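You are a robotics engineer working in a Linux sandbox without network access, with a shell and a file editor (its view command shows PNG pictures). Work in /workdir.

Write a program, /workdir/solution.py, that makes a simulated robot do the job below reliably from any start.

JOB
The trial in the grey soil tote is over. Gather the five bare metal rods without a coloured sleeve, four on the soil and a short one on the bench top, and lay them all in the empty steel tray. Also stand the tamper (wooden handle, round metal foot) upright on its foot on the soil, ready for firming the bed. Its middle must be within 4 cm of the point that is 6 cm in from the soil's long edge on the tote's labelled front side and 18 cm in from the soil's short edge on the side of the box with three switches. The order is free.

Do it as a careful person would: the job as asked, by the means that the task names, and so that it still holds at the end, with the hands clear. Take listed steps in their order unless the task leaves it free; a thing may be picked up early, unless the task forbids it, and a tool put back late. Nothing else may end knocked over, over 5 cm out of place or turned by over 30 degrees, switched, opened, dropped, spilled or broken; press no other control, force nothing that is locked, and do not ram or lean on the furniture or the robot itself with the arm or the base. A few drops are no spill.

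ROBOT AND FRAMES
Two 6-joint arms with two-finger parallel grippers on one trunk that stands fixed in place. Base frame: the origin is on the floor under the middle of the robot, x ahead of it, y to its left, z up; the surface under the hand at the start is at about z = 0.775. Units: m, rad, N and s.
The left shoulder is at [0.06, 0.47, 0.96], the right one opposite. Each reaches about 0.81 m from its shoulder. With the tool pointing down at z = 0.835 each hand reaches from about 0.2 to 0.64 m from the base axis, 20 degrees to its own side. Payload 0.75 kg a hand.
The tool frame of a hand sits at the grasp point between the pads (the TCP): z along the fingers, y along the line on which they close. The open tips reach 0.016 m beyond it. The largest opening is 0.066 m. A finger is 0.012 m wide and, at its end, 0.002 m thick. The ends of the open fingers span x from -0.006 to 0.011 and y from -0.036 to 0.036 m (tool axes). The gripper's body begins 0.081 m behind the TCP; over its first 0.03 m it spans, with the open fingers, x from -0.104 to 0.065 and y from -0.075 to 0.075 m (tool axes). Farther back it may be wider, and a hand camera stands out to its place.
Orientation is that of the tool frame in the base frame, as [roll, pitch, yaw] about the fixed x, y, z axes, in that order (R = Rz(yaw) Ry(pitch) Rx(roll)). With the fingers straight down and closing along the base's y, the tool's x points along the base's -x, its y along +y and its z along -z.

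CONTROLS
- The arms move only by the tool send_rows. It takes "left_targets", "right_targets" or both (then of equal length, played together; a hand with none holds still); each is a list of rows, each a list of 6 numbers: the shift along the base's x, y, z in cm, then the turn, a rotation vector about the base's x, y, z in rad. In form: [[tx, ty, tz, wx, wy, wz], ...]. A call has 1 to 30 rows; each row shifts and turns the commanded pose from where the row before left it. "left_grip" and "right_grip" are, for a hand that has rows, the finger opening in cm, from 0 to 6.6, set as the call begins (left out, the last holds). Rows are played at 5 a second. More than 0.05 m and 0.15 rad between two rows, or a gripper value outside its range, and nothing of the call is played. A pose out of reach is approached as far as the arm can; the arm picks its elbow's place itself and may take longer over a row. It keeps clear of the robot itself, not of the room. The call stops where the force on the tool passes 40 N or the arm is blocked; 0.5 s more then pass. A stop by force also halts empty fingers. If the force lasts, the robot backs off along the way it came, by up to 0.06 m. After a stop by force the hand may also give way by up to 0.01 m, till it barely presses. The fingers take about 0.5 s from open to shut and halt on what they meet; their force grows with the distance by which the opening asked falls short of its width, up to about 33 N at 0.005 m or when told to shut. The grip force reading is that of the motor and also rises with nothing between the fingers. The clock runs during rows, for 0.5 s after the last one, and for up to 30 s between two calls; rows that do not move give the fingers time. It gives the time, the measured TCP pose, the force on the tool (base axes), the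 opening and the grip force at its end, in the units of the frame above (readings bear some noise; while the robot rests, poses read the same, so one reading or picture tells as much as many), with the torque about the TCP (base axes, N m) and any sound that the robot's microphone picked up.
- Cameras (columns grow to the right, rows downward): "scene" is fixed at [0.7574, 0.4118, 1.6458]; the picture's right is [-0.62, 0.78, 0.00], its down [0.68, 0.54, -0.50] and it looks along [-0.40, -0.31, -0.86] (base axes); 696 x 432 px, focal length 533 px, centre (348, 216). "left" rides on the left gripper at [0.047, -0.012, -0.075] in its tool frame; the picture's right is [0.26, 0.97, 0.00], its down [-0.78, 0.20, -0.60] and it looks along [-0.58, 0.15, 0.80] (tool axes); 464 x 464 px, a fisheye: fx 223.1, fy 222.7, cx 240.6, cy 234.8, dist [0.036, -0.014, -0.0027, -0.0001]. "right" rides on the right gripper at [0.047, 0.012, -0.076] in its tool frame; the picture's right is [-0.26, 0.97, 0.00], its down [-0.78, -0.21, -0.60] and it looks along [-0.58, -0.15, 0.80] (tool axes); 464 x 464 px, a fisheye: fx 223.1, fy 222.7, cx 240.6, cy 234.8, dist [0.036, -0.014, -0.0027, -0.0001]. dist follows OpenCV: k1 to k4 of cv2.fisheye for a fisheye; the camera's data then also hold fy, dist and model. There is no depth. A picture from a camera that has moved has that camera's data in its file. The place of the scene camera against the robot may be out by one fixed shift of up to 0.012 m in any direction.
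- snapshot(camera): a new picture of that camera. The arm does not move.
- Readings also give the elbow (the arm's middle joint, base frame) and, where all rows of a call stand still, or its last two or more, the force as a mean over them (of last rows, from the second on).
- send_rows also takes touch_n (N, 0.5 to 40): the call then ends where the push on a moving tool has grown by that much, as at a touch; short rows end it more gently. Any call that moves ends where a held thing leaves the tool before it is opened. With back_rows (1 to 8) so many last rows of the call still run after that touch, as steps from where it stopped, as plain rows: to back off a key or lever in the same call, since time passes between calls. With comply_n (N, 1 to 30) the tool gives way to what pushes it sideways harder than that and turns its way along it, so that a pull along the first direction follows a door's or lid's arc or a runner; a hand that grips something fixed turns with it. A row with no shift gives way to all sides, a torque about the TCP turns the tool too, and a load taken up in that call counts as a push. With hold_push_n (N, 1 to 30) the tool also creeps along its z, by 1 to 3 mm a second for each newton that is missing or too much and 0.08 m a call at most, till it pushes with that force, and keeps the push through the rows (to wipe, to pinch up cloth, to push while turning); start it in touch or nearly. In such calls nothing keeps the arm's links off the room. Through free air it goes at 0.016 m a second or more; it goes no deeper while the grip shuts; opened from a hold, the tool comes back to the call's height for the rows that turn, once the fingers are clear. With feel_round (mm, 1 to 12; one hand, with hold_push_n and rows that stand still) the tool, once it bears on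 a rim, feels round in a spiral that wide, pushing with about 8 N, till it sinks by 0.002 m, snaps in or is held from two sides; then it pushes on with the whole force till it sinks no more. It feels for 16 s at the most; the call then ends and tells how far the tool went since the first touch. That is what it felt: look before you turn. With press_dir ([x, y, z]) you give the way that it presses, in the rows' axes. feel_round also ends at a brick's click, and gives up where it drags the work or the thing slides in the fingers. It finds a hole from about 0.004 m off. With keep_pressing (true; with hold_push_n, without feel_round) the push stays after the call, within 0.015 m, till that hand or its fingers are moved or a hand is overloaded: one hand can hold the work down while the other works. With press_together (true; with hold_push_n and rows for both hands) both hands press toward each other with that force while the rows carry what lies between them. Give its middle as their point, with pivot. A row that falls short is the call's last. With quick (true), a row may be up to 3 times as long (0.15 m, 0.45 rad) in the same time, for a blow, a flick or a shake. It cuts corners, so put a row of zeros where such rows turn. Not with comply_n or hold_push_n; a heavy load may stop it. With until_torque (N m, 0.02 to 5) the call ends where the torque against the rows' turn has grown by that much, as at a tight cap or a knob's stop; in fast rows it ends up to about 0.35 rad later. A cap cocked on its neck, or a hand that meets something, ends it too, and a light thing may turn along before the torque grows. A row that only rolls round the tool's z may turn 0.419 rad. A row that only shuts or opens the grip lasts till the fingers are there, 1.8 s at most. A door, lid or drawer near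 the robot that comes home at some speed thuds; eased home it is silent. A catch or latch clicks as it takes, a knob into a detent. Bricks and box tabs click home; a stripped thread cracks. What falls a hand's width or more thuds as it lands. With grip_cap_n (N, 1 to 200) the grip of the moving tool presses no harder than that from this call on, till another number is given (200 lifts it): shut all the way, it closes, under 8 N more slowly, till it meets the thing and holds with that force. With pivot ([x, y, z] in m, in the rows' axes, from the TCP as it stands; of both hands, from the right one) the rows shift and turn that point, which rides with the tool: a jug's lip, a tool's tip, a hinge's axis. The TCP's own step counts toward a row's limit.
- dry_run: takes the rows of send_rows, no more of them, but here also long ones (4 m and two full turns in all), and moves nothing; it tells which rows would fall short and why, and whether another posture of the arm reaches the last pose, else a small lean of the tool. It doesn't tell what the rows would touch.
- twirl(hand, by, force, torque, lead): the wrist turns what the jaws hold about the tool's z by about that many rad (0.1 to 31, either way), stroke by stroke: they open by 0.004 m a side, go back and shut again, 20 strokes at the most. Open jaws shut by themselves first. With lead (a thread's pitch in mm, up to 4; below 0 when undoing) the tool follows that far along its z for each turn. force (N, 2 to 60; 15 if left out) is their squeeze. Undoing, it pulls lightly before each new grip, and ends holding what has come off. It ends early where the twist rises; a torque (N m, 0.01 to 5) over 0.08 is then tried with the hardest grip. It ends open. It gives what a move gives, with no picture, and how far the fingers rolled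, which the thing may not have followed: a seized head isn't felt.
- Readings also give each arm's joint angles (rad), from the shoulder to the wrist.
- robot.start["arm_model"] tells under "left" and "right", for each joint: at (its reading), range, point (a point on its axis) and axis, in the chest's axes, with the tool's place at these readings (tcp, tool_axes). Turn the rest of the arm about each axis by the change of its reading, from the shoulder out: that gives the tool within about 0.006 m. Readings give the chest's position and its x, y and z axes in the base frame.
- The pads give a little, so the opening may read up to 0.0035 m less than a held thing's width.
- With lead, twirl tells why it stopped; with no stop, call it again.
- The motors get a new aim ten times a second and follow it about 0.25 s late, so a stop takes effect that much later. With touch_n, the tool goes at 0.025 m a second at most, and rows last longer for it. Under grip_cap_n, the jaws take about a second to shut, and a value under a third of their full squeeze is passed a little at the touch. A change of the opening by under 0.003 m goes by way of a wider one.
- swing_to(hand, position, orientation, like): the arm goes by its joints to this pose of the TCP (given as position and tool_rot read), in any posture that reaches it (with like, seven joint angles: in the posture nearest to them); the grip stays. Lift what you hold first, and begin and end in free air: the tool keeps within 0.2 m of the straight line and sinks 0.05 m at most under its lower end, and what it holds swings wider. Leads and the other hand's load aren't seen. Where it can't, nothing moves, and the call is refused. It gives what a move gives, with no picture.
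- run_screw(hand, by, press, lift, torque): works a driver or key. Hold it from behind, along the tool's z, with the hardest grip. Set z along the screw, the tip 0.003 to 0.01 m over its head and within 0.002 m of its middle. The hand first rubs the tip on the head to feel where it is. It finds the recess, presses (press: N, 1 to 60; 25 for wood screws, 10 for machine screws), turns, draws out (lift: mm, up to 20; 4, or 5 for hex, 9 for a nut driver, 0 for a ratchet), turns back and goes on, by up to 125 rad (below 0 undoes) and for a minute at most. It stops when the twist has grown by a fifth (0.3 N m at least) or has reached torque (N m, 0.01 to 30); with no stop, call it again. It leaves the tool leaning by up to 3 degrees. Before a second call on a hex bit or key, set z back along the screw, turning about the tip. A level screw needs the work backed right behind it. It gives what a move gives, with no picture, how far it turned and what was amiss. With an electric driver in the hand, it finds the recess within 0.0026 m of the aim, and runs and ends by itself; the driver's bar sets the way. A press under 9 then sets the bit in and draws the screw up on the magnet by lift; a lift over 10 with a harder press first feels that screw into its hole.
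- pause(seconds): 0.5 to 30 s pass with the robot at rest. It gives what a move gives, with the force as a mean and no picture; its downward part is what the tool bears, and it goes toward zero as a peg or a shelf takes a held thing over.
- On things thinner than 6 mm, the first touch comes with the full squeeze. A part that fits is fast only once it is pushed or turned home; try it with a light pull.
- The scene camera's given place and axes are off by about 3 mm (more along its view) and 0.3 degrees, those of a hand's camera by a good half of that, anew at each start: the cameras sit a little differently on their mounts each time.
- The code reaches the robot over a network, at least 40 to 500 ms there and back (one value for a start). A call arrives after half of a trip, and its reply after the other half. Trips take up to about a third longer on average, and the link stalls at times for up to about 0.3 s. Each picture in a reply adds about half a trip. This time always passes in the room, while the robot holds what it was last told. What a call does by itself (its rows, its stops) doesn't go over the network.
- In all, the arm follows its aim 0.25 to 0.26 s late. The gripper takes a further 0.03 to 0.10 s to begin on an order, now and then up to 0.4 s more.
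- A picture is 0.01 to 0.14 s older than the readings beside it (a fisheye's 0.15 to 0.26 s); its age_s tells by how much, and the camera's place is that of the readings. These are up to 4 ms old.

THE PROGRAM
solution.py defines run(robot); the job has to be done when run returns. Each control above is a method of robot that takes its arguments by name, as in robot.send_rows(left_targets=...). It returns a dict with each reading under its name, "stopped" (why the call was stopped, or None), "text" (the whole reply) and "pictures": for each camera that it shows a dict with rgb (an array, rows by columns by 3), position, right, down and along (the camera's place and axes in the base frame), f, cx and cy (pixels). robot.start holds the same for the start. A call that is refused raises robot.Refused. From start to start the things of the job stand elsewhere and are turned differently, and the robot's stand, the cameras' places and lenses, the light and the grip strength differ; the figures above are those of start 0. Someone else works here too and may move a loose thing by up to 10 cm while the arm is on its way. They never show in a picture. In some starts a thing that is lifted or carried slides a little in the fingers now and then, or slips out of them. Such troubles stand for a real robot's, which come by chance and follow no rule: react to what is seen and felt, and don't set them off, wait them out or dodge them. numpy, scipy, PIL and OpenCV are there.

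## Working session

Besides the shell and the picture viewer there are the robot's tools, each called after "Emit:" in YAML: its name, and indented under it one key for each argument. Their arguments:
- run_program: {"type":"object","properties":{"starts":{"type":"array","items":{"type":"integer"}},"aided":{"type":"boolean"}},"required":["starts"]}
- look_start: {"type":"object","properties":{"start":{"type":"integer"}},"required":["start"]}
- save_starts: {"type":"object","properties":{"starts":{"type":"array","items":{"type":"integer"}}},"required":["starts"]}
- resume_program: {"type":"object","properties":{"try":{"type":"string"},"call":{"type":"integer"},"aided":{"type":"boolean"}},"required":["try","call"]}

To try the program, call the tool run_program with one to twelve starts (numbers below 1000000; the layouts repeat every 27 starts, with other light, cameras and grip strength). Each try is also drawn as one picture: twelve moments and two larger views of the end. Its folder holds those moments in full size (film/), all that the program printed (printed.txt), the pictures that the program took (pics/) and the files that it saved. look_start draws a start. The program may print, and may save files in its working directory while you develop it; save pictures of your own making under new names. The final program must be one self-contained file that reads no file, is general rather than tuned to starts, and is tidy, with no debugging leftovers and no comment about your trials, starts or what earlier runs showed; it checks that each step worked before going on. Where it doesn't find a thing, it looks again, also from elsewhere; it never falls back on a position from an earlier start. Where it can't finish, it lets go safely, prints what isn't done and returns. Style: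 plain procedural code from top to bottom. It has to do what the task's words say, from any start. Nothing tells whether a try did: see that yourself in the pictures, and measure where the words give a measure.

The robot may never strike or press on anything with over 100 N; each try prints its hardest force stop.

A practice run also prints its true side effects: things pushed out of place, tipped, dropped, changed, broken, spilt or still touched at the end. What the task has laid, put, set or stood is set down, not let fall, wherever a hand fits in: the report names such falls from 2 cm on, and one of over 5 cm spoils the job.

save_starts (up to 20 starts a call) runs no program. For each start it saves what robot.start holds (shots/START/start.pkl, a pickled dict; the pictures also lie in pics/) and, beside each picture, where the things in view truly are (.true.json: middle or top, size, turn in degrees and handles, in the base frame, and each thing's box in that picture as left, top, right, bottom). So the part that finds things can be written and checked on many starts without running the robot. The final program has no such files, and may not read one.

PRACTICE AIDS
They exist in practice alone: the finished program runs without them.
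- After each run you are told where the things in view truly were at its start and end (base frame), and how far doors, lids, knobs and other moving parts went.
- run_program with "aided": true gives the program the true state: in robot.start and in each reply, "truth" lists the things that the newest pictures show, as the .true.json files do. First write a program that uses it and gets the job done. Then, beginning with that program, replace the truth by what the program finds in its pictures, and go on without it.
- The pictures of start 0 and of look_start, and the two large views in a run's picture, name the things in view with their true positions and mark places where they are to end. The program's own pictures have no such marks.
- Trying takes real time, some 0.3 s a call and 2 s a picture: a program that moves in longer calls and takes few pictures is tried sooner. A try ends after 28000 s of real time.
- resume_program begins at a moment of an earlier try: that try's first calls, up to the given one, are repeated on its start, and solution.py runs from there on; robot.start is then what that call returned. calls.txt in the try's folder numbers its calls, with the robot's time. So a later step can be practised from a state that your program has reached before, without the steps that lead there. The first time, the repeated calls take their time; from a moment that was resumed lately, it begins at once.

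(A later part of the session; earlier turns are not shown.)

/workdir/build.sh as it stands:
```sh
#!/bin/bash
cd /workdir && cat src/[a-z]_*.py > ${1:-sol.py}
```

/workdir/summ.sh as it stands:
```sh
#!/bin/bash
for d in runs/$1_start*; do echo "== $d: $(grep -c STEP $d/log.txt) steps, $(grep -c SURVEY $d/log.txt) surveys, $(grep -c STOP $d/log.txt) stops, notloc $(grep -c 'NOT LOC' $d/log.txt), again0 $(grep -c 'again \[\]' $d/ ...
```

View /workdir/v/a.png

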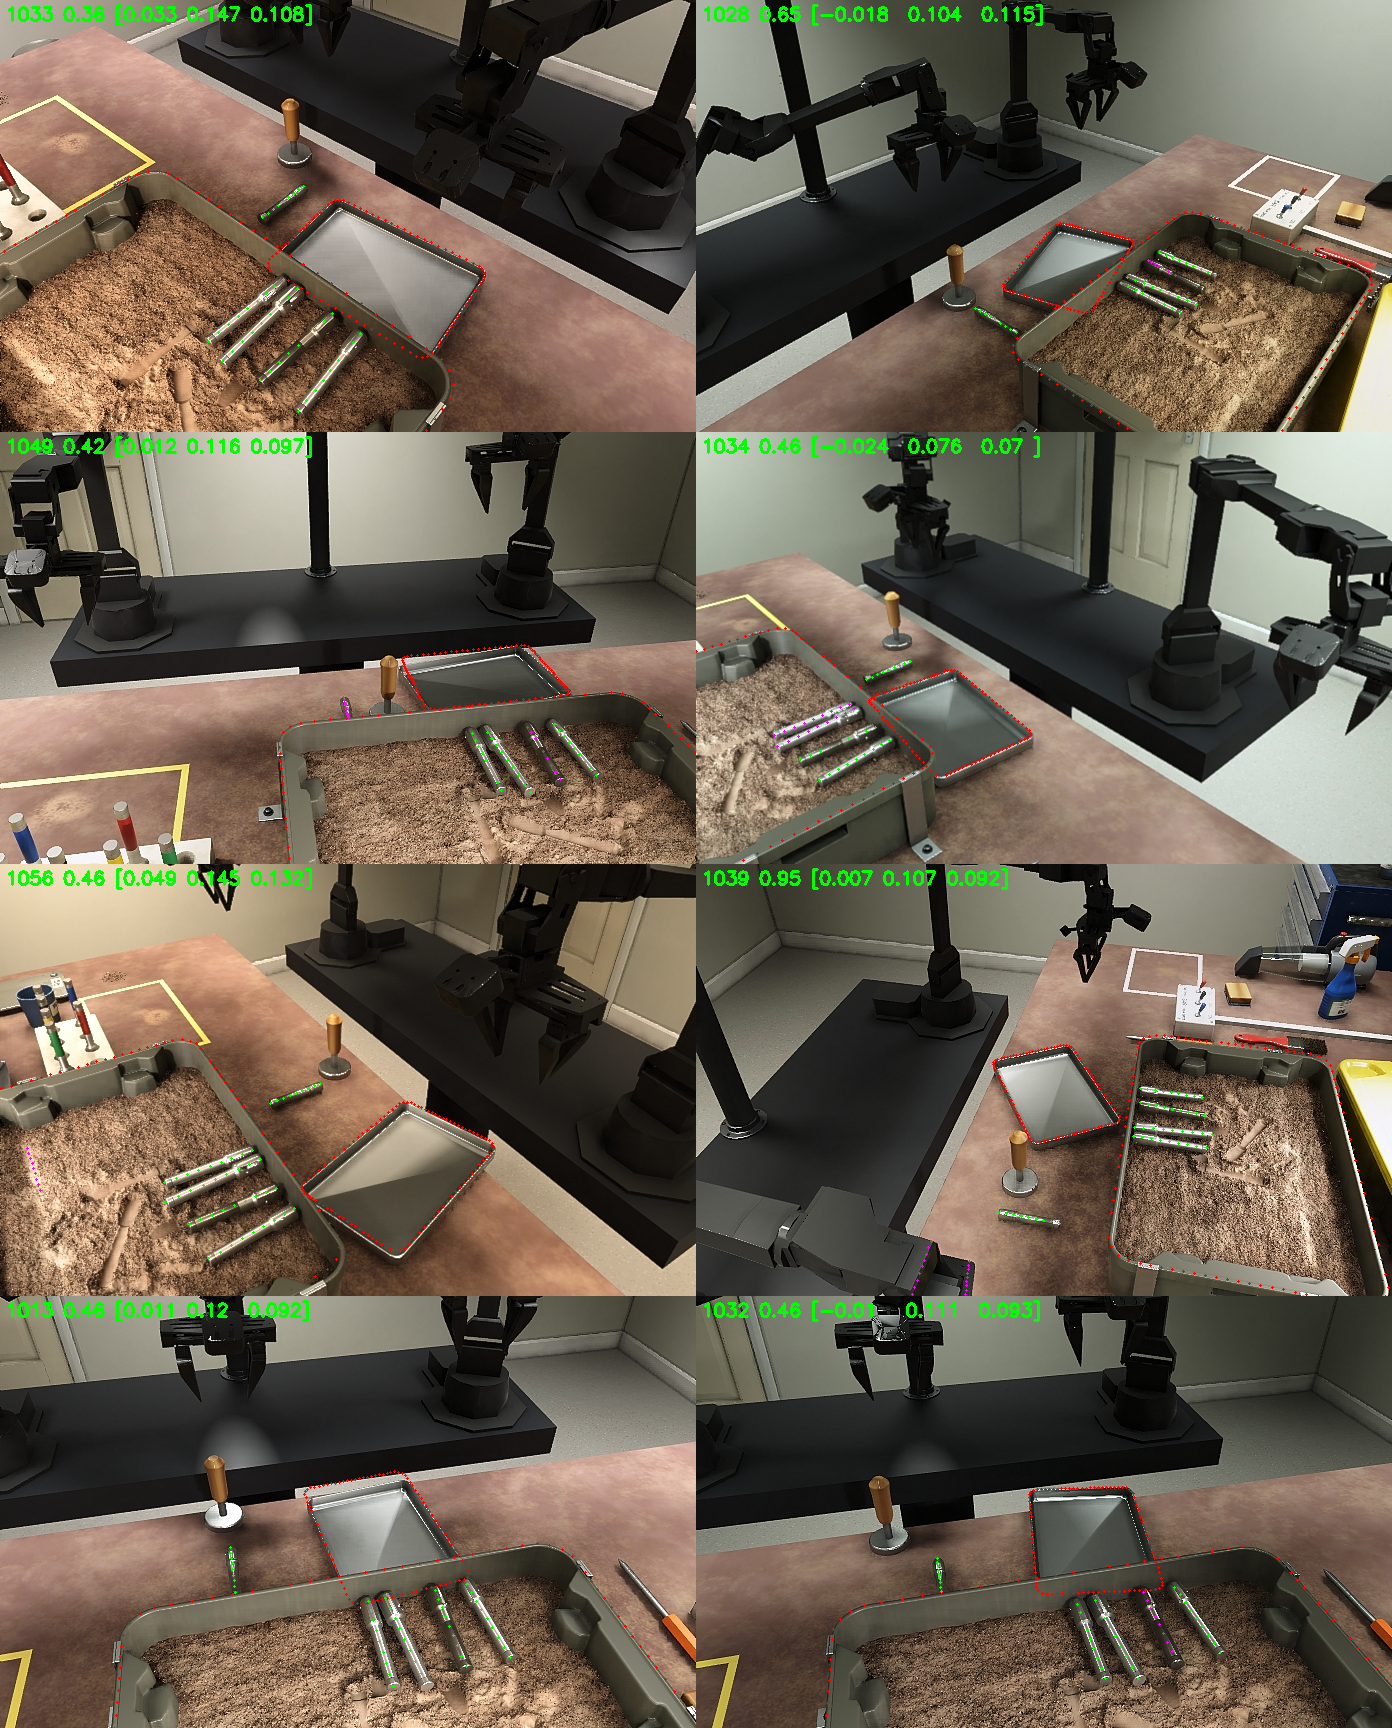

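```bash
cd /workdir && ./build.sh && cp sol.py solution.py
```

```text
(no output)
```

Emit:
run_program:
  starts: [1033,1002,1043,1023,1013,1028,1049,1034,1056,1032,1059,1020]
  aided: true

```text
start 1033: the program ran to its end; ended at 308 s after 173 calls; force stops 0; side effects: none; picture: runs/030_start1033/film.png
truly, at the start (base frame, m): top metal rod middle [0.622, 0.306, 0.856], turned -87.0 degrees; steel tray top [0.416, 0.216, 0.778], turned 95.0 degrees; thick metal rod middle [0.625, 0.251, 0.857], turned -92.0 degrees; long metal rod middle [0.63, 0.19, 0.858], turned -86.0 degrees; bottom metal rod middle [0.626, 0.158, 0.857], turned -91.0 degrees; short metal rod middle [0.394, -0.017, 0.785], turned -90.0 degrees; soil tamper middle [0.276, -0.104, 0.842], turned 161.0 degrees; near soil patch top [0.605, 0.26, 0.848], turned -90.0 degrees; steel tray middle [0.416, 0.216, 0.787], turned 95.0 degrees; soil probe middle [0.61, 0.6, 0.785], turned 0.0 degrees
truly, at the end (base frame, m): top metal rod middle [0.405, 0.325, 0.789], turned -85.0 degrees; steel tray top [0.415, 0.212, 0.778], turned 95.0 degrees; thick metal rod middle [0.413, 0.272, 0.791], turned -85.0 degrees; long metal rod middle [0.42, 0.231, 0.791], turned -84.0 degrees; bottom metal rod middle [0.428, 0.175, 0.789], turned -84.0 degrees; short metal rod middle [0.425, 0.138, 0.789], turned -85.0 degrees; soil tamper middle [0.61, 0.263, 0.914], turned -150.0 degrees; near soil patch top [0.605, 0.26, 0.848], turned -90.0 degrees
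truly, parts that move: high spot switch turns from -18 (shut) to 18 (open) degrees: 18 at the start, 18 to 18 on the way, 18 at the end; light bar switch turns from -18 (shut) to 18 (open) degrees: 18 at the start, 18 to 18 on the way, 18 at the end
Done: the rods lie in the tray and the tamper stands on the soil.

start 1002: the program ran to its end; ended at 363 s after 188 calls; force stops 0; side effects: none; picture: runs/030_start1002/film.png
truly, at the start (base frame, m): top metal rod middle [0.672, 0.305, 0.856], turned -87.0 degrees; steel tray top [0.395, 0.267, 0.778], turned 19.0 degrees; thick metal rod middle [0.675, 0.251, 0.857], turned -92.0 degrees; long metal rod middle [0.681, 0.19, 0.858], turned -86.0 degrees; bottom metal rod middle [0.676, 0.157, 0.857], turned -91.0 degrees; short metal rod middle [0.444, -0.017, 0.785], turned -90.0 degrees; soil tamper middle [0.331, -0.06, 0.842], turned -80.0 degrees; near soil patch top [0.655, 0.26, 0.848], turned -90.0 degrees; steel tray middle [0.395, 0.267, 0.787], turned 19.0 degrees
truly, at the end (base frame, m): top metal rod middle [0.333, 0.245, 0.789], turned 160.0 degrees; steel tray top [0.398, 0.269, 0.778], turned 18.0 degrees; thick metal rod middle [0.395, 0.267, 0.791], turned 17.0 degrees; long metal rod middle [0.439, 0.282, 0.791], turned 17.0 degrees; bottom metal rod middle [0.484, 0.295, 0.789], turned 18.0 degrees; short metal rod middle [0.278, 0.232, 0.789], turned -161.0 degrees; soil tamper middle [0.653, 0.259, 0.914], turned -17.0 degrees; near soil patch top [0.655, 0.26, 0.848], turned -90.0 degrees; steel tray middle [0.398, 0.269, 0.787], turned 18.0 degrees
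truly, parts that move: high spot switch turns from -18 (shut) to 18 (open) degrees: 18 at the start, 18 to 18 on the way, 18 at the end; light bar switch turns from -18 (shut) to 18 (open) degrees: 18 at the start, 18 to 18 on the way, 18 at the end
Done: the rods lie in the tray and the tamper stands on the soil.

start 1043: the program ran to its end; ended at 326 s after 173 calls; force stops 0; side effects: none; picture: runs/030_start1043/film.png
truly, at the start (base frame, m): top metal rod middle [0.622, 0.306, 0.856], turned -87.0 degrees; steel tray top [0.387, 0.256, 0.778], turned -106.0 degrees; thick metal rod middle [0.625, 0.251, 0.857], turned -92.0 degrees; long metal rod middle [0.63, 0.19, 0.858], turned -86.0 degrees; bottom metal rod middle [0.626, 0.158, 0.857], turned -91.0 degrees; short metal rod middle [0.394, -0.017, 0.785], turned -90.0 degrees; soil tamper middle [0.378, -0.091, 0.842], turned 20.0 degrees; near soil patch top [0.605, 0.26, 0.848], turned -90.0 degrees; steel tray middle [0.387, 0.256, 0.787], turned -106.0 degrees; sleeved rod middle [0.71, -0.47, 0.855], turned 60.0 degrees; sleeved rod middle [0.71, -0.35, 0.855], turned -40.0 degrees; sleeved rod middle [0.77, -0.47, 0.855], turned -100.0 degrees; sleeved rod middle [0.77, -0.41, 0.855], turned -150.0 degrees; rod rack middle [0.74, -0.38, 0.796], turned -90.0 degrees; sleeved rod middle [0.77, -0.35, 0.855], turned 160.0 degrees
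truly, at the end (base frame, m): top metal rod middle [0.409, 0.345, 0.789], turned -105.0 degrees; steel tray top [0.385, 0.251, 0.778], turned -106.0 degrees; thick metal rod middle [0.395, 0.302, 0.791], turned -106.0 degrees; long metal rod middle [0.374, 0.201, 0.791], turned 75.0 degrees; bottom metal rod middle [0.382, 0.242, 0.789], turned 73.0 degrees; short metal rod middle [0.356, 0.149, 0.789], turned -106.0 degrees; soil tamper middle [0.607, 0.254, 0.914], turned 58.0 degrees; near soil patch top [0.605, 0.26, 0.848], turned -90.0 degrees; steel tray middle [0.385, 0.251, 0.787], turned -106.0 degrees
truly, parts that move: high spot switch turns from -18 (shut) to 18 (open) degrees: 18 at the start, 18 to 18 on the way, 18 at the end; light bar switch turns from -18 (shut) to 18 (open) degrees: 18 at the start, 18 to 18 on the way, 18 at the end
Done: the rods lie in the tray and the tamper stands on the soil.

start 1023: the program ran to its end; ended at 291 s after 170 calls; force stops 0; side effects: none; picture: runs/030_start1023/film.png
truly, at the start (base frame, m): top metal rod middle [0.672, 0.306, 0.856], turned -87.0 degrees; steel tray top [0.406, 0.18, 0.778], turned 12.0 degrees; thick metal rod middle [0.675, 0.251, 0.857], turned -92.0 degrees; long metal rod middle [0.68, 0.19, 0.858], turned -86.0 degrees; bottom metal rod middle [0.676, 0.158, 0.857], turned -91.0 degrees; short metal rod middle [0.444, -0.017, 0.785], turned -90.0 degrees; soil tamper middle [0.392, -0.154, 0.842], turned -96.0 degrees; near soil patch top [0.655, 0.26, 0.848], turned -90.0 degrees; steel tray middle [0.406, 0.18, 0.787], turned 12.0 degrees
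truly, at the end (base frame, m): top metal rod middle [0.304, 0.159, 0.789], turned 11.0 degrees; steel tray top [0.4, 0.181, 0.778], turned 12.0 degrees; thick metal rod middle [0.34, 0.169, 0.791], turned 12.0 degrees; long metal rod middle [0.385, 0.179, 0.791], turned 13.0 degrees; bottom metal rod middle [0.436, 0.191, 0.789], turned 13.0 degrees; short metal rod middle [0.483, 0.201, 0.789], turned 12.0 degrees; soil tamper middle [0.659, 0.264, 0.914], turned -71.0 degrees; near soil patch top [0.655, 0.26, 0.848], turned -90.0 degrees
truly, parts that move: high spot switch turns from -18 (shut) to 18 (open) degrees: 18 at the start, 18 to 18 on the way, 18 at the end
Done: the rods lie in the tray and the tamper stands on the soil.

start 1013: the program ran to its end; ended at 308 s after 177 calls; force stops 0; side effects: none; picture: runs/030_start1013/film.png
truly, at the start (base frame, m): top metal rod middle [0.622, 0.255, 0.856], turned -87.0 degrees; steel tray top [0.389, 0.187, 0.778], turned -175.0 degrees; thick metal rod middle [0.625, 0.201, 0.857], turned -92.0 degrees; long metal rod middle [0.63, 0.14, 0.858], turned -86.0 degrees; bottom metal rod middle [0.626, 0.107, 0.857], turned -91.0 degrees; short metal rod middle [0.394, -0.067, 0.785], turned -90.0 degrees; soil tamper middle [0.245, -0.073, 0.842], turned -108.0 degrees; near soil patch top [0.605, 0.21, 0.848], turned -90.0 degrees; steel tray middle [0.389, 0.187, 0.787], turned -175.0 degrees
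truly, at the end (base frame, m): top metal rod middle [0.284, 0.178, 0.789], turned -178.0 degrees; steel tray top [0.387, 0.187, 0.778], turned -175.0 degrees; thick metal rod middle [0.333, 0.181, 0.791], turned 4.0 degrees; long metal rod middle [0.382, 0.186, 0.791], turned 4.0 degrees; bottom metal rod middle [0.425, 0.193, 0.789], turned 5.0 degrees; short metal rod middle [0.47, 0.202, 0.789], turned -174.0 degrees; soil tamper middle [0.613, 0.209, 0.916], turned -61.0 degrees; near soil patch top [0.605, 0.21, 0.848], turned -90.0 degrees
truly, parts that move: high spot switch turns from -18 (shut) to 18 (open) degrees: 18 at the start, 18 to 18 on the way, 18 at the end; light bar switch turns from -18 (shut) to 18 (open) degrees: 18 at the start, 18 to 18 on the way, 18 at the end
Done: the rods lie in the tray and the tamper stands on the soil.

start 1028: the program ran to its end; ended at 299 s after 172 calls; force stops 0; side effects: none; picture: runs/030_start1028/film.png
truly, at the start (base frame, m): top metal rod middle [0.672, 0.306, 0.856], turned -87.0 degrees; steel tray top [0.444, 0.221, 0.778], turned 106.0 degrees; thick metal rod middle [0.675, 0.251, 0.857], turned -92.0 degrees; long metal rod middle [0.68, 0.19, 0.858], turned -86.0 degrees; bottom metal rod middle [0.676, 0.158, 0.857], turned -91.0 degrees; short metal rod middle [0.444, -0.017, 0.785], turned -90.0 degrees; soil tamper middle [0.328, -0.012, 0.842], turned -102.0 degrees; near soil patch top [0.655, 0.26, 0.848], turned -90.0 degrees; steel tray middle [0.444, 0.221, 0.787], turned 106.0 degrees
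truly, at the end (base frame, m): top metal rod middle [0.422, 0.309, 0.789], turned 106.0 degrees; steel tray top [0.443, 0.222, 0.778], turned 106.0 degrees; thick metal rod middle [0.423, 0.28, 0.791], turned -75.0 degrees; long metal rod middle [0.444, 0.231, 0.791], turned -75.0 degrees; bottom metal rod middle [0.461, 0.187, 0.789], turned -75.0 degrees; short metal rod middle [0.468, 0.138, 0.789], turned -74.0 degrees; soil tamper middle [0.66, 0.26, 0.914], turned -76.0 degrees; near soil patch top [0.655, 0.26, 0.848], turned -90.0 degrees
truly, parts that move: high spot switch turns from -18 (shut) to 18 (open) degrees: 18 at the start, 18 to 18 on the way, 18 at the end; light bar switch turns from -18 (shut) to 18 (open) degrees: 18 at the start, 18 to 18 on the way, 18 at the end
Done: the rods lie in the tray and the tamper stands on the soil.

start 1049: the program ran to its end; ended at 371 s after 188 calls; force stops 1, the hardest at 40 N; side effects: none; picture: runs/030_start1049/film.png
truly, at the start (base frame, m): top metal rod middle [0.622, 0.306, 0.856], turned -87.0 degrees; steel tray top [0.328, 0.272, 0.778], turned -82.0 degrees; thick metal rod middle [0.625, 0.251, 0.857], turned -92.0 degrees; long metal rod middle [0.63, 0.19, 0.858], turned -86.0 degrees; bottom metal rod middle [0.626, 0.158, 0.857], turned -91.0 degrees; short metal rod middle [0.394, -0.017, 0.785], turned -90.0 degrees; soil tamper middle [0.393, 0.058, 0.842], turned 175.0 degrees; near soil patch top [0.605, 0.26, 0.848], turned -90.0 degrees; sleeved rod middle [0.71, -0.47, 0.855], turned 60.0 degrees; steel tray middle [0.328, 0.272, 0.787], turned -82.0 degrees; sleeved rod middle [0.71, -0.35, 0.855], turned -40.0 degrees; sleeved rod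 middle [0.77, -0.47, 0.855], turned -100.0 degrees; sleeved rod middle [0.77, -0.41, 0.855], turned -150.0 degrees; rod rack middle [0.74, -0.38, 0.796], turned -90.0 degrees; sleeved rod middle [0.77, -0.35, 0.855], turned 160.0 degrees
truly, at the end (base frame, m): top metal rod middle [0.321, 0.329, 0.789], turned -5.0 degrees; steel tray top [0.33, 0.259, 0.778], turned -81.0 degrees; thick metal rod middle [0.313, 0.271, 0.791], turned 88.0 degrees; long metal rod middle [0.321, 0.372, 0.791], turned 97.0 degrees; bottom metal rod middle [0.322, 0.212, 0.789], turned 99.0 degrees; short metal rod middle [0.336, 0.166, 0.789], turned -82.0 degrees; soil tamper middle [0.611, 0.256, 0.914], turned -155.0 degrees; near soil patch top [0.605, 0.26, 0.848], turned -90.0 degrees; steel tray middle [0.33, 0.259, 0.787], turned -81.0 degrees
truly, parts that move: high spot switch turns from -18 (shut) to 18 (open) degrees: 18 at the start, 18 to 18 on the way, 18 at the end; light bar switch turns from -18 (shut) to 18 (open) degrees: 18 at the start, 18 to 18 on the way, 18 at the end
Done: the rods lie in the tray and the tamper stands on the soil.

start 1034: the program ran to its end; ended at 329 s after 178 calls; force stops 0; side effects: none; picture: runs/030_start1034/film.png
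truly, at the start (base frame, m): top metal rod middle [0.622, 0.255, 0.856], turned -87.0 degrees; steel tray top [0.406, 0.184, 0.778], turned -96.0 degrees; thick metal rod middle [0.625, 0.201, 0.857], turned -92.0 degrees; long metal rod middle [0.63, 0.14, 0.858], turned -86.0 degrees; bottom metal rod middle [0.626, 0.107, 0.857], turned -91.0 degrees; short metal rod middle [0.394, -0.067, 0.785], turned -90.0 degrees; soil tamper middle [0.305, -0.183, 0.842], turned 15.0 degrees; near soil patch top [0.605, 0.21, 0.848], turned -90.0 degrees; steel tray middle [0.406, 0.184, 0.787], turned -96.0 degrees
truly, at the end (base frame, m): top metal rod middle [0.414, 0.29, 0.789], turned -95.0 degrees; steel tray top [0.404, 0.177, 0.778], turned -95.0 degrees; thick metal rod middle [0.413, 0.231, 0.791], turned -96.0 degrees; long metal rod middle [0.404, 0.181, 0.791], turned -96.0 degrees; bottom metal rod middle [0.4, 0.127, 0.789], turned -95.0 degrees; short metal rod middle [0.394, 0.083, 0.789], turned -95.0 degrees; soil tamper middle [0.609, 0.208, 0.915], turned 40.0 degrees; near soil patch top [0.605, 0.21, 0.848], turned -90.0 degrees
truly, parts that move: high spot switch turns from -18 (shut) to 18 (open) degrees: 18 at the start, 18 to 18 on the way, 18 at the end; light bar switch turns from -18 (shut) to 18 (open) degrees: 18 at the start, 18 to 18 on the way, 18 at the end
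Done: the rods lie in the tray and the tamper stands on the soil.

start 1056: the program ran to its end; ended at 350 s after 187 calls; force stops 0; side effects: none; picture: runs/030_start1056/film.png
truly, at the start (base frame, m): top metal rod middle [0.672, 0.306, 0.856], turned -87.0 degrees; steel tray top [0.395, 0.267, 0.778], turned 19.0 degrees; thick metal rod middle [0.675, 0.251, 0.857], turned -92.0 degrees; long metal rod middle [0.68, 0.19, 0.858], turned -86.0 degrees; bottom metal rod middle [0.676, 0.158, 0.857], turned -91.0 degrees; short metal rod middle [0.444, -0.017, 0.785], turned -90.0 degrees; soil tamper middle [0.331, -0.06, 0.842], turned -80.0 degrees; near soil patch top [0.655, 0.26, 0.848], turned -90.0 degrees; steel tray middle [0.395, 0.267, 0.787], turned 19.0 degrees; sleeved rod middle [0.76, -0.47, 0.855], turned 60.0 degrees; sleeved rod middle [0.76, -0.35, 0.855], turned -40.0 degrees
truly, at the end (base frame, m): top metal rod middle [0.308, 0.242, 0.789], turned 20.0 degrees; steel tray top [0.396, 0.268, 0.778], turned 19.0 degrees; thick metal rod middle [0.339, 0.247, 0.791], turned 20.0 degrees; long metal rod middle [0.403, 0.27, 0.791], turned 18.0 degrees; bottom metal rod middle [0.446, 0.286, 0.789], turned 19.0 degrees; short metal rod middle [0.482, 0.296, 0.789], turned -162.0 degrees; soil tamper middle [0.655, 0.247, 0.913], turned -14.0 degrees; near soil patch top [0.655, 0.26, 0.848], turned -90.0 degrees
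truly, parts that move: high spot switch turns from -18 (shut) to 18 (open) degrees: 18 at the start, 18 to 18 on the way, 18 at the end
Done: the rods lie in the tray and the tamper stands on the soil.

start 1032: the program ran to its end; ended at 302 s after 181 calls; force stops 1, the hardest at 40 N; side effects: none; picture: runs/030_start1032/film.png
truly, at the start (base frame, m): top metal rod middle [0.672, 0.305, 0.856], turned -87.0 degrees; steel tray top [0.39, 0.246, 0.778], turned 170.0 degrees; thick metal rod middle [0.675, 0.251, 0.857], turned -92.0 degrees; long metal rod middle [0.681, 0.19, 0.858], turned -86.0 degrees; bottom metal rod middle [0.676, 0.157, 0.857], turned -91.0 degrees; short metal rod middle [0.444, -0.017, 0.785], turned -90.0 degrees; soil tamper middle [0.304, -0.095, 0.842], turned 76.0 degrees; near soil patch top [0.655, 0.26, 0.848], turned -90.0 degrees; steel tray middle [0.39, 0.246, 0.787], turned 170.0 degrees
truly, at the end (base frame, m): top metal rod middle [0.277, 0.266, 0.789], turned -6.0 degrees; steel tray top [0.389, 0.246, 0.778], turned 170.0 degrees; thick metal rod middle [0.31, 0.266, 0.791], turned 161.0 degrees; long metal rod middle [0.383, 0.248, 0.791], turned -9.0 degrees; bottom metal rod middle [0.44, 0.24, 0.789], turned -17.0 degrees; short metal rod middle [0.477, 0.226, 0.789], turned -9.0 degrees; soil tamper middle [0.662, 0.261, 0.914], turned 125.0 degrees; near soil patch top [0.655, 0.26, 0.848], turned -90.0 degrees; steel tray middle [0.389, 0.246, 0.787], turned 170.0 degrees
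truly, parts that move: light bar switch turns from -18 (shut) to 18 (open) degrees: 18 at the start, 18 to 18 on the way, 18 at the end; high spot switch turns from -18 (shut) to 18 (open) degrees: 18 at the start, 18 to 18 on the way, 18 at the end
Done: the rods lie in the tray and the tamper stands on the soil.

start 1059: the program ran to its end; ended at 324 s after 171 calls; force stops 0; side effects: none; picture: runs/030_start1059/film.png
truly, at the start (base frame, m): top metal rod middle [0.672, 0.305, 0.856], turned -87.0 degrees; steel tray top [0.39, 0.246, 0.778], turned 170.0 degrees; thick metal rod middle [0.675, 0.251, 0.857], turned -92.0 degrees; long metal rod middle [0.681, 0.19, 0.858], turned -86.0 degrees; bottom metal rod middle [0.676, 0.157, 0.857], turned -91.0 degrees; short metal rod middle [0.444, -0.017, 0.785], turned -90.0 degrees; soil tamper middle [0.304, -0.095, 0.842], turned 76.0 degrees; near soil patch top [0.655, 0.26, 0.848], turned -90.0 degrees; steel tray middle [0.39, 0.246, 0.787], turned 170.0 degrees
truly, at the end (base frame, m): top metal rod middle [0.291, 0.265, 0.789], turned -10.0 degrees; steel tray top [0.388, 0.247, 0.778], turned 170.0 degrees; thick metal rod middle [0.322, 0.262, 0.791], turned -8.0 degrees; long metal rod middle [0.381, 0.248, 0.791], turned -9.0 degrees; bottom metal rod middle [0.432, 0.24, 0.789], turned -9.0 degrees; short metal rod middle [0.463, 0.231, 0.789], turned -9.0 degrees; soil tamper middle [0.655, 0.264, 0.914], turned 127.0 degrees; near soil patch top [0.655, 0.26, 0.848], turned -90.0 degrees
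truly, parts that move: high spot switch turns from -18 (shut) to 18 (open) degrees: 18 at the start, 18 to 18 on the way, 18 at the end
Done: the rods lie in the tray and the tamper stands on the soil.

start 1020: the program ran to its end; ended at 351 s after 176 calls; force stops 0; side effects: none; picture: runs/030_start1020/film.png
truly, at the start (base frame, m): top metal rod middle [0.622, 0.306, 0.856], turned -87.0 degrees; steel tray top [0.347, 0.215, 0.778], turned 92.0 degrees; thick metal rod middle [0.625, 0.251, 0.857], turned -92.0 degrees; long metal rod middle [0.63, 0.19, 0.858], turned -86.0 degrees; bottom metal rod middle [0.626, 0.158, 0.857], turned -91.0 degrees; short metal rod middle [0.394, -0.017, 0.785], turned -90.0 degrees; soil tamper middle [0.241, -0.024, 0.842], turned -91.0 degrees; near soil patch top [0.605, 0.26, 0.848], turned -90.0 degrees; steel tray middle [0.347, 0.215, 0.787], turned 92.0 degrees; sleeved rod middle [0.71, -0.47, 0.855], turned 60.0 degrees; sleeved rod middle [0.71, -0.35, 0.855], turned -40.0 degrees; sleeved rod middle [0.77, -0.47, 0.855], turned -100.0 degrees; sleeved rod middle [0.77, -0.41, 0.855], turned -150.0 degrees; rod rack middle [0.74, -0.38, 0.796], turned -90.0 degrees; sleeved rod middle [0.77, -0.35, 0.855], turned 160.0 degrees
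truly, at the end (base frame, m): top metal rod middle [0.341, 0.312, 0.789], turned -88.0 degrees; steel tray top [0.347, 0.207, 0.778], turned 92.0 degrees; thick metal rod middle [0.341, 0.258, 0.791], turned -88.0 degrees; long metal rod middle [0.343, 0.204, 0.791], turned 92.0 degrees; bottom metal rod middle [0.346, 0.152, 0.789], turned 93.0 degrees; short metal rod middle [0.35, 0.119, 0.789], turned 94.0 degrees; soil tamper middle [0.61, 0.265, 0.915], turned -40.0 degrees; near soil patch top [0.605, 0.26, 0.848], turned -90.0 degrees
truly, parts that move: high spot switch turns from -18 (shut) to 18 (open) degrees: 18 at the start, 18 to 18 on the way, 18 at the end; light bar switch turns from -18 (shut) to 18 (open) degrees: 18 at the start, 18 to 18 on the way, 18 at the end
Done: the rods lie in the tray and the tamper stands on the soil.
```

```bash
cd /workdir && ./summ.sh 030; ls runs/024_start36 | grep -v look; cat runs/024_start36/printed.txt; grep -h "TRUE soil tamper\|STEP\|DROP\|SURVEY" runs/024_start36/log.txt | cut -c1-120
```

```text
== runs/030_start1002: 6 steps, 1 surveys, 0 stops, notloc 2, again0 0,    tote [0.773 0.152 0.002] 0.38 
== runs/030_start1013: 6 steps, 1 surveys, 0 stops, notloc 1, again0 0,    tote [0.736 0.103 0.002] 0.46 
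== runs/030_start1020: 6 steps, 4 surveys, 0 stops, notloc 0, again0 0,    tote [0.737 0.165 0.008] 0.92 
== runs/030_start1023: 6 steps, 1 surveys, 0 stops, notloc 1, again0 0,    tote [0.783 0.15  0.   ] 0.53 
== runs/030_start1028: 6 steps, 1 surveys, 0 stops, notloc 0, again0 0,    tote [0.791 0.144 0.   ] 0.65 
== runs/030_start1032: 6 steps, 1 surveys, 1 stops, notloc 1, again0 0,    tote [ 0.788  0.151 -0.002] 0.46 
219:  214.4 l n2 [449 -15 797] [ -1 -11  18] L0.562 F [ 3 -6  0] g28.3  STOP row 1 (left hand): the force on the tool passed its limit a 
== runs/030_start1033: 6 steps, 1 surveys, 0 stops, notloc 0, again0 0,    tote [0.746 0.143 0.005] 0.37 
== runs/030_start1034: 6 steps, 1 surveys, 0 stops, notloc 0, again0 0,    tote [0.739 0.085 0.002] 0.46 
== runs/030_start1043: 6 steps, 1 surveys, 0 stops, notloc 0, again0 0,    tote [0.742 0.158 0.005] 0.41 
== runs/030_start1049: 7 steps, 3 surveys, 1 stops, notloc 1, again0 1,    tote [0.733 0.146 0.008] 0.41 
292:  331.7 l n2 [397 -18 796] [ 0 -5 11] L0.560 F [ 2 -4  1] g22.8  STOP row 1 (left hand): the force on the tool passed its limit a 
== runs/030_start1056: 7 steps, 2 surveys, 0 stops, notloc 0, again0 0,    tote [0.794 0.121 0.005] 0.46 
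== runs/030_start1059: 6 steps, 1 surveys, 0 stops, notloc 1, again0 0,    tote [0.793 0.142 0.   ] 0.39 
calls.txt
film
film.png
log.txt
pics
printed.txt
solution.py
Done: the rods lie in the tray and the tamper stands on the soil.
          TRUE soil tamper [602. 267. 915. -74.   4.]
          TRUE soil tamper [606. 265. 914. -73.   1.]
STEP left tamper [ 0.612  0.259  0.946 -0.365  0.     0.5  ] 0.12
          TRUE soil tamper [604. 267. 933. -74.   2.]
          TRUE soil tamper [607. 266. 941. -74.   2.]
          TRUE soil tamper [609. 264. 999. -75.   2.]
          TRUE soil tamper [607. 263. 989. -73.   3.]
          TRUE soil tamper [606. 261. 959. -73.   4.]
          TRUE soil tamper [606. 262. 945. -74.   3.]
          TRUE soil tamper [609. 261. 915. -73.   1.]
SURVEY
```

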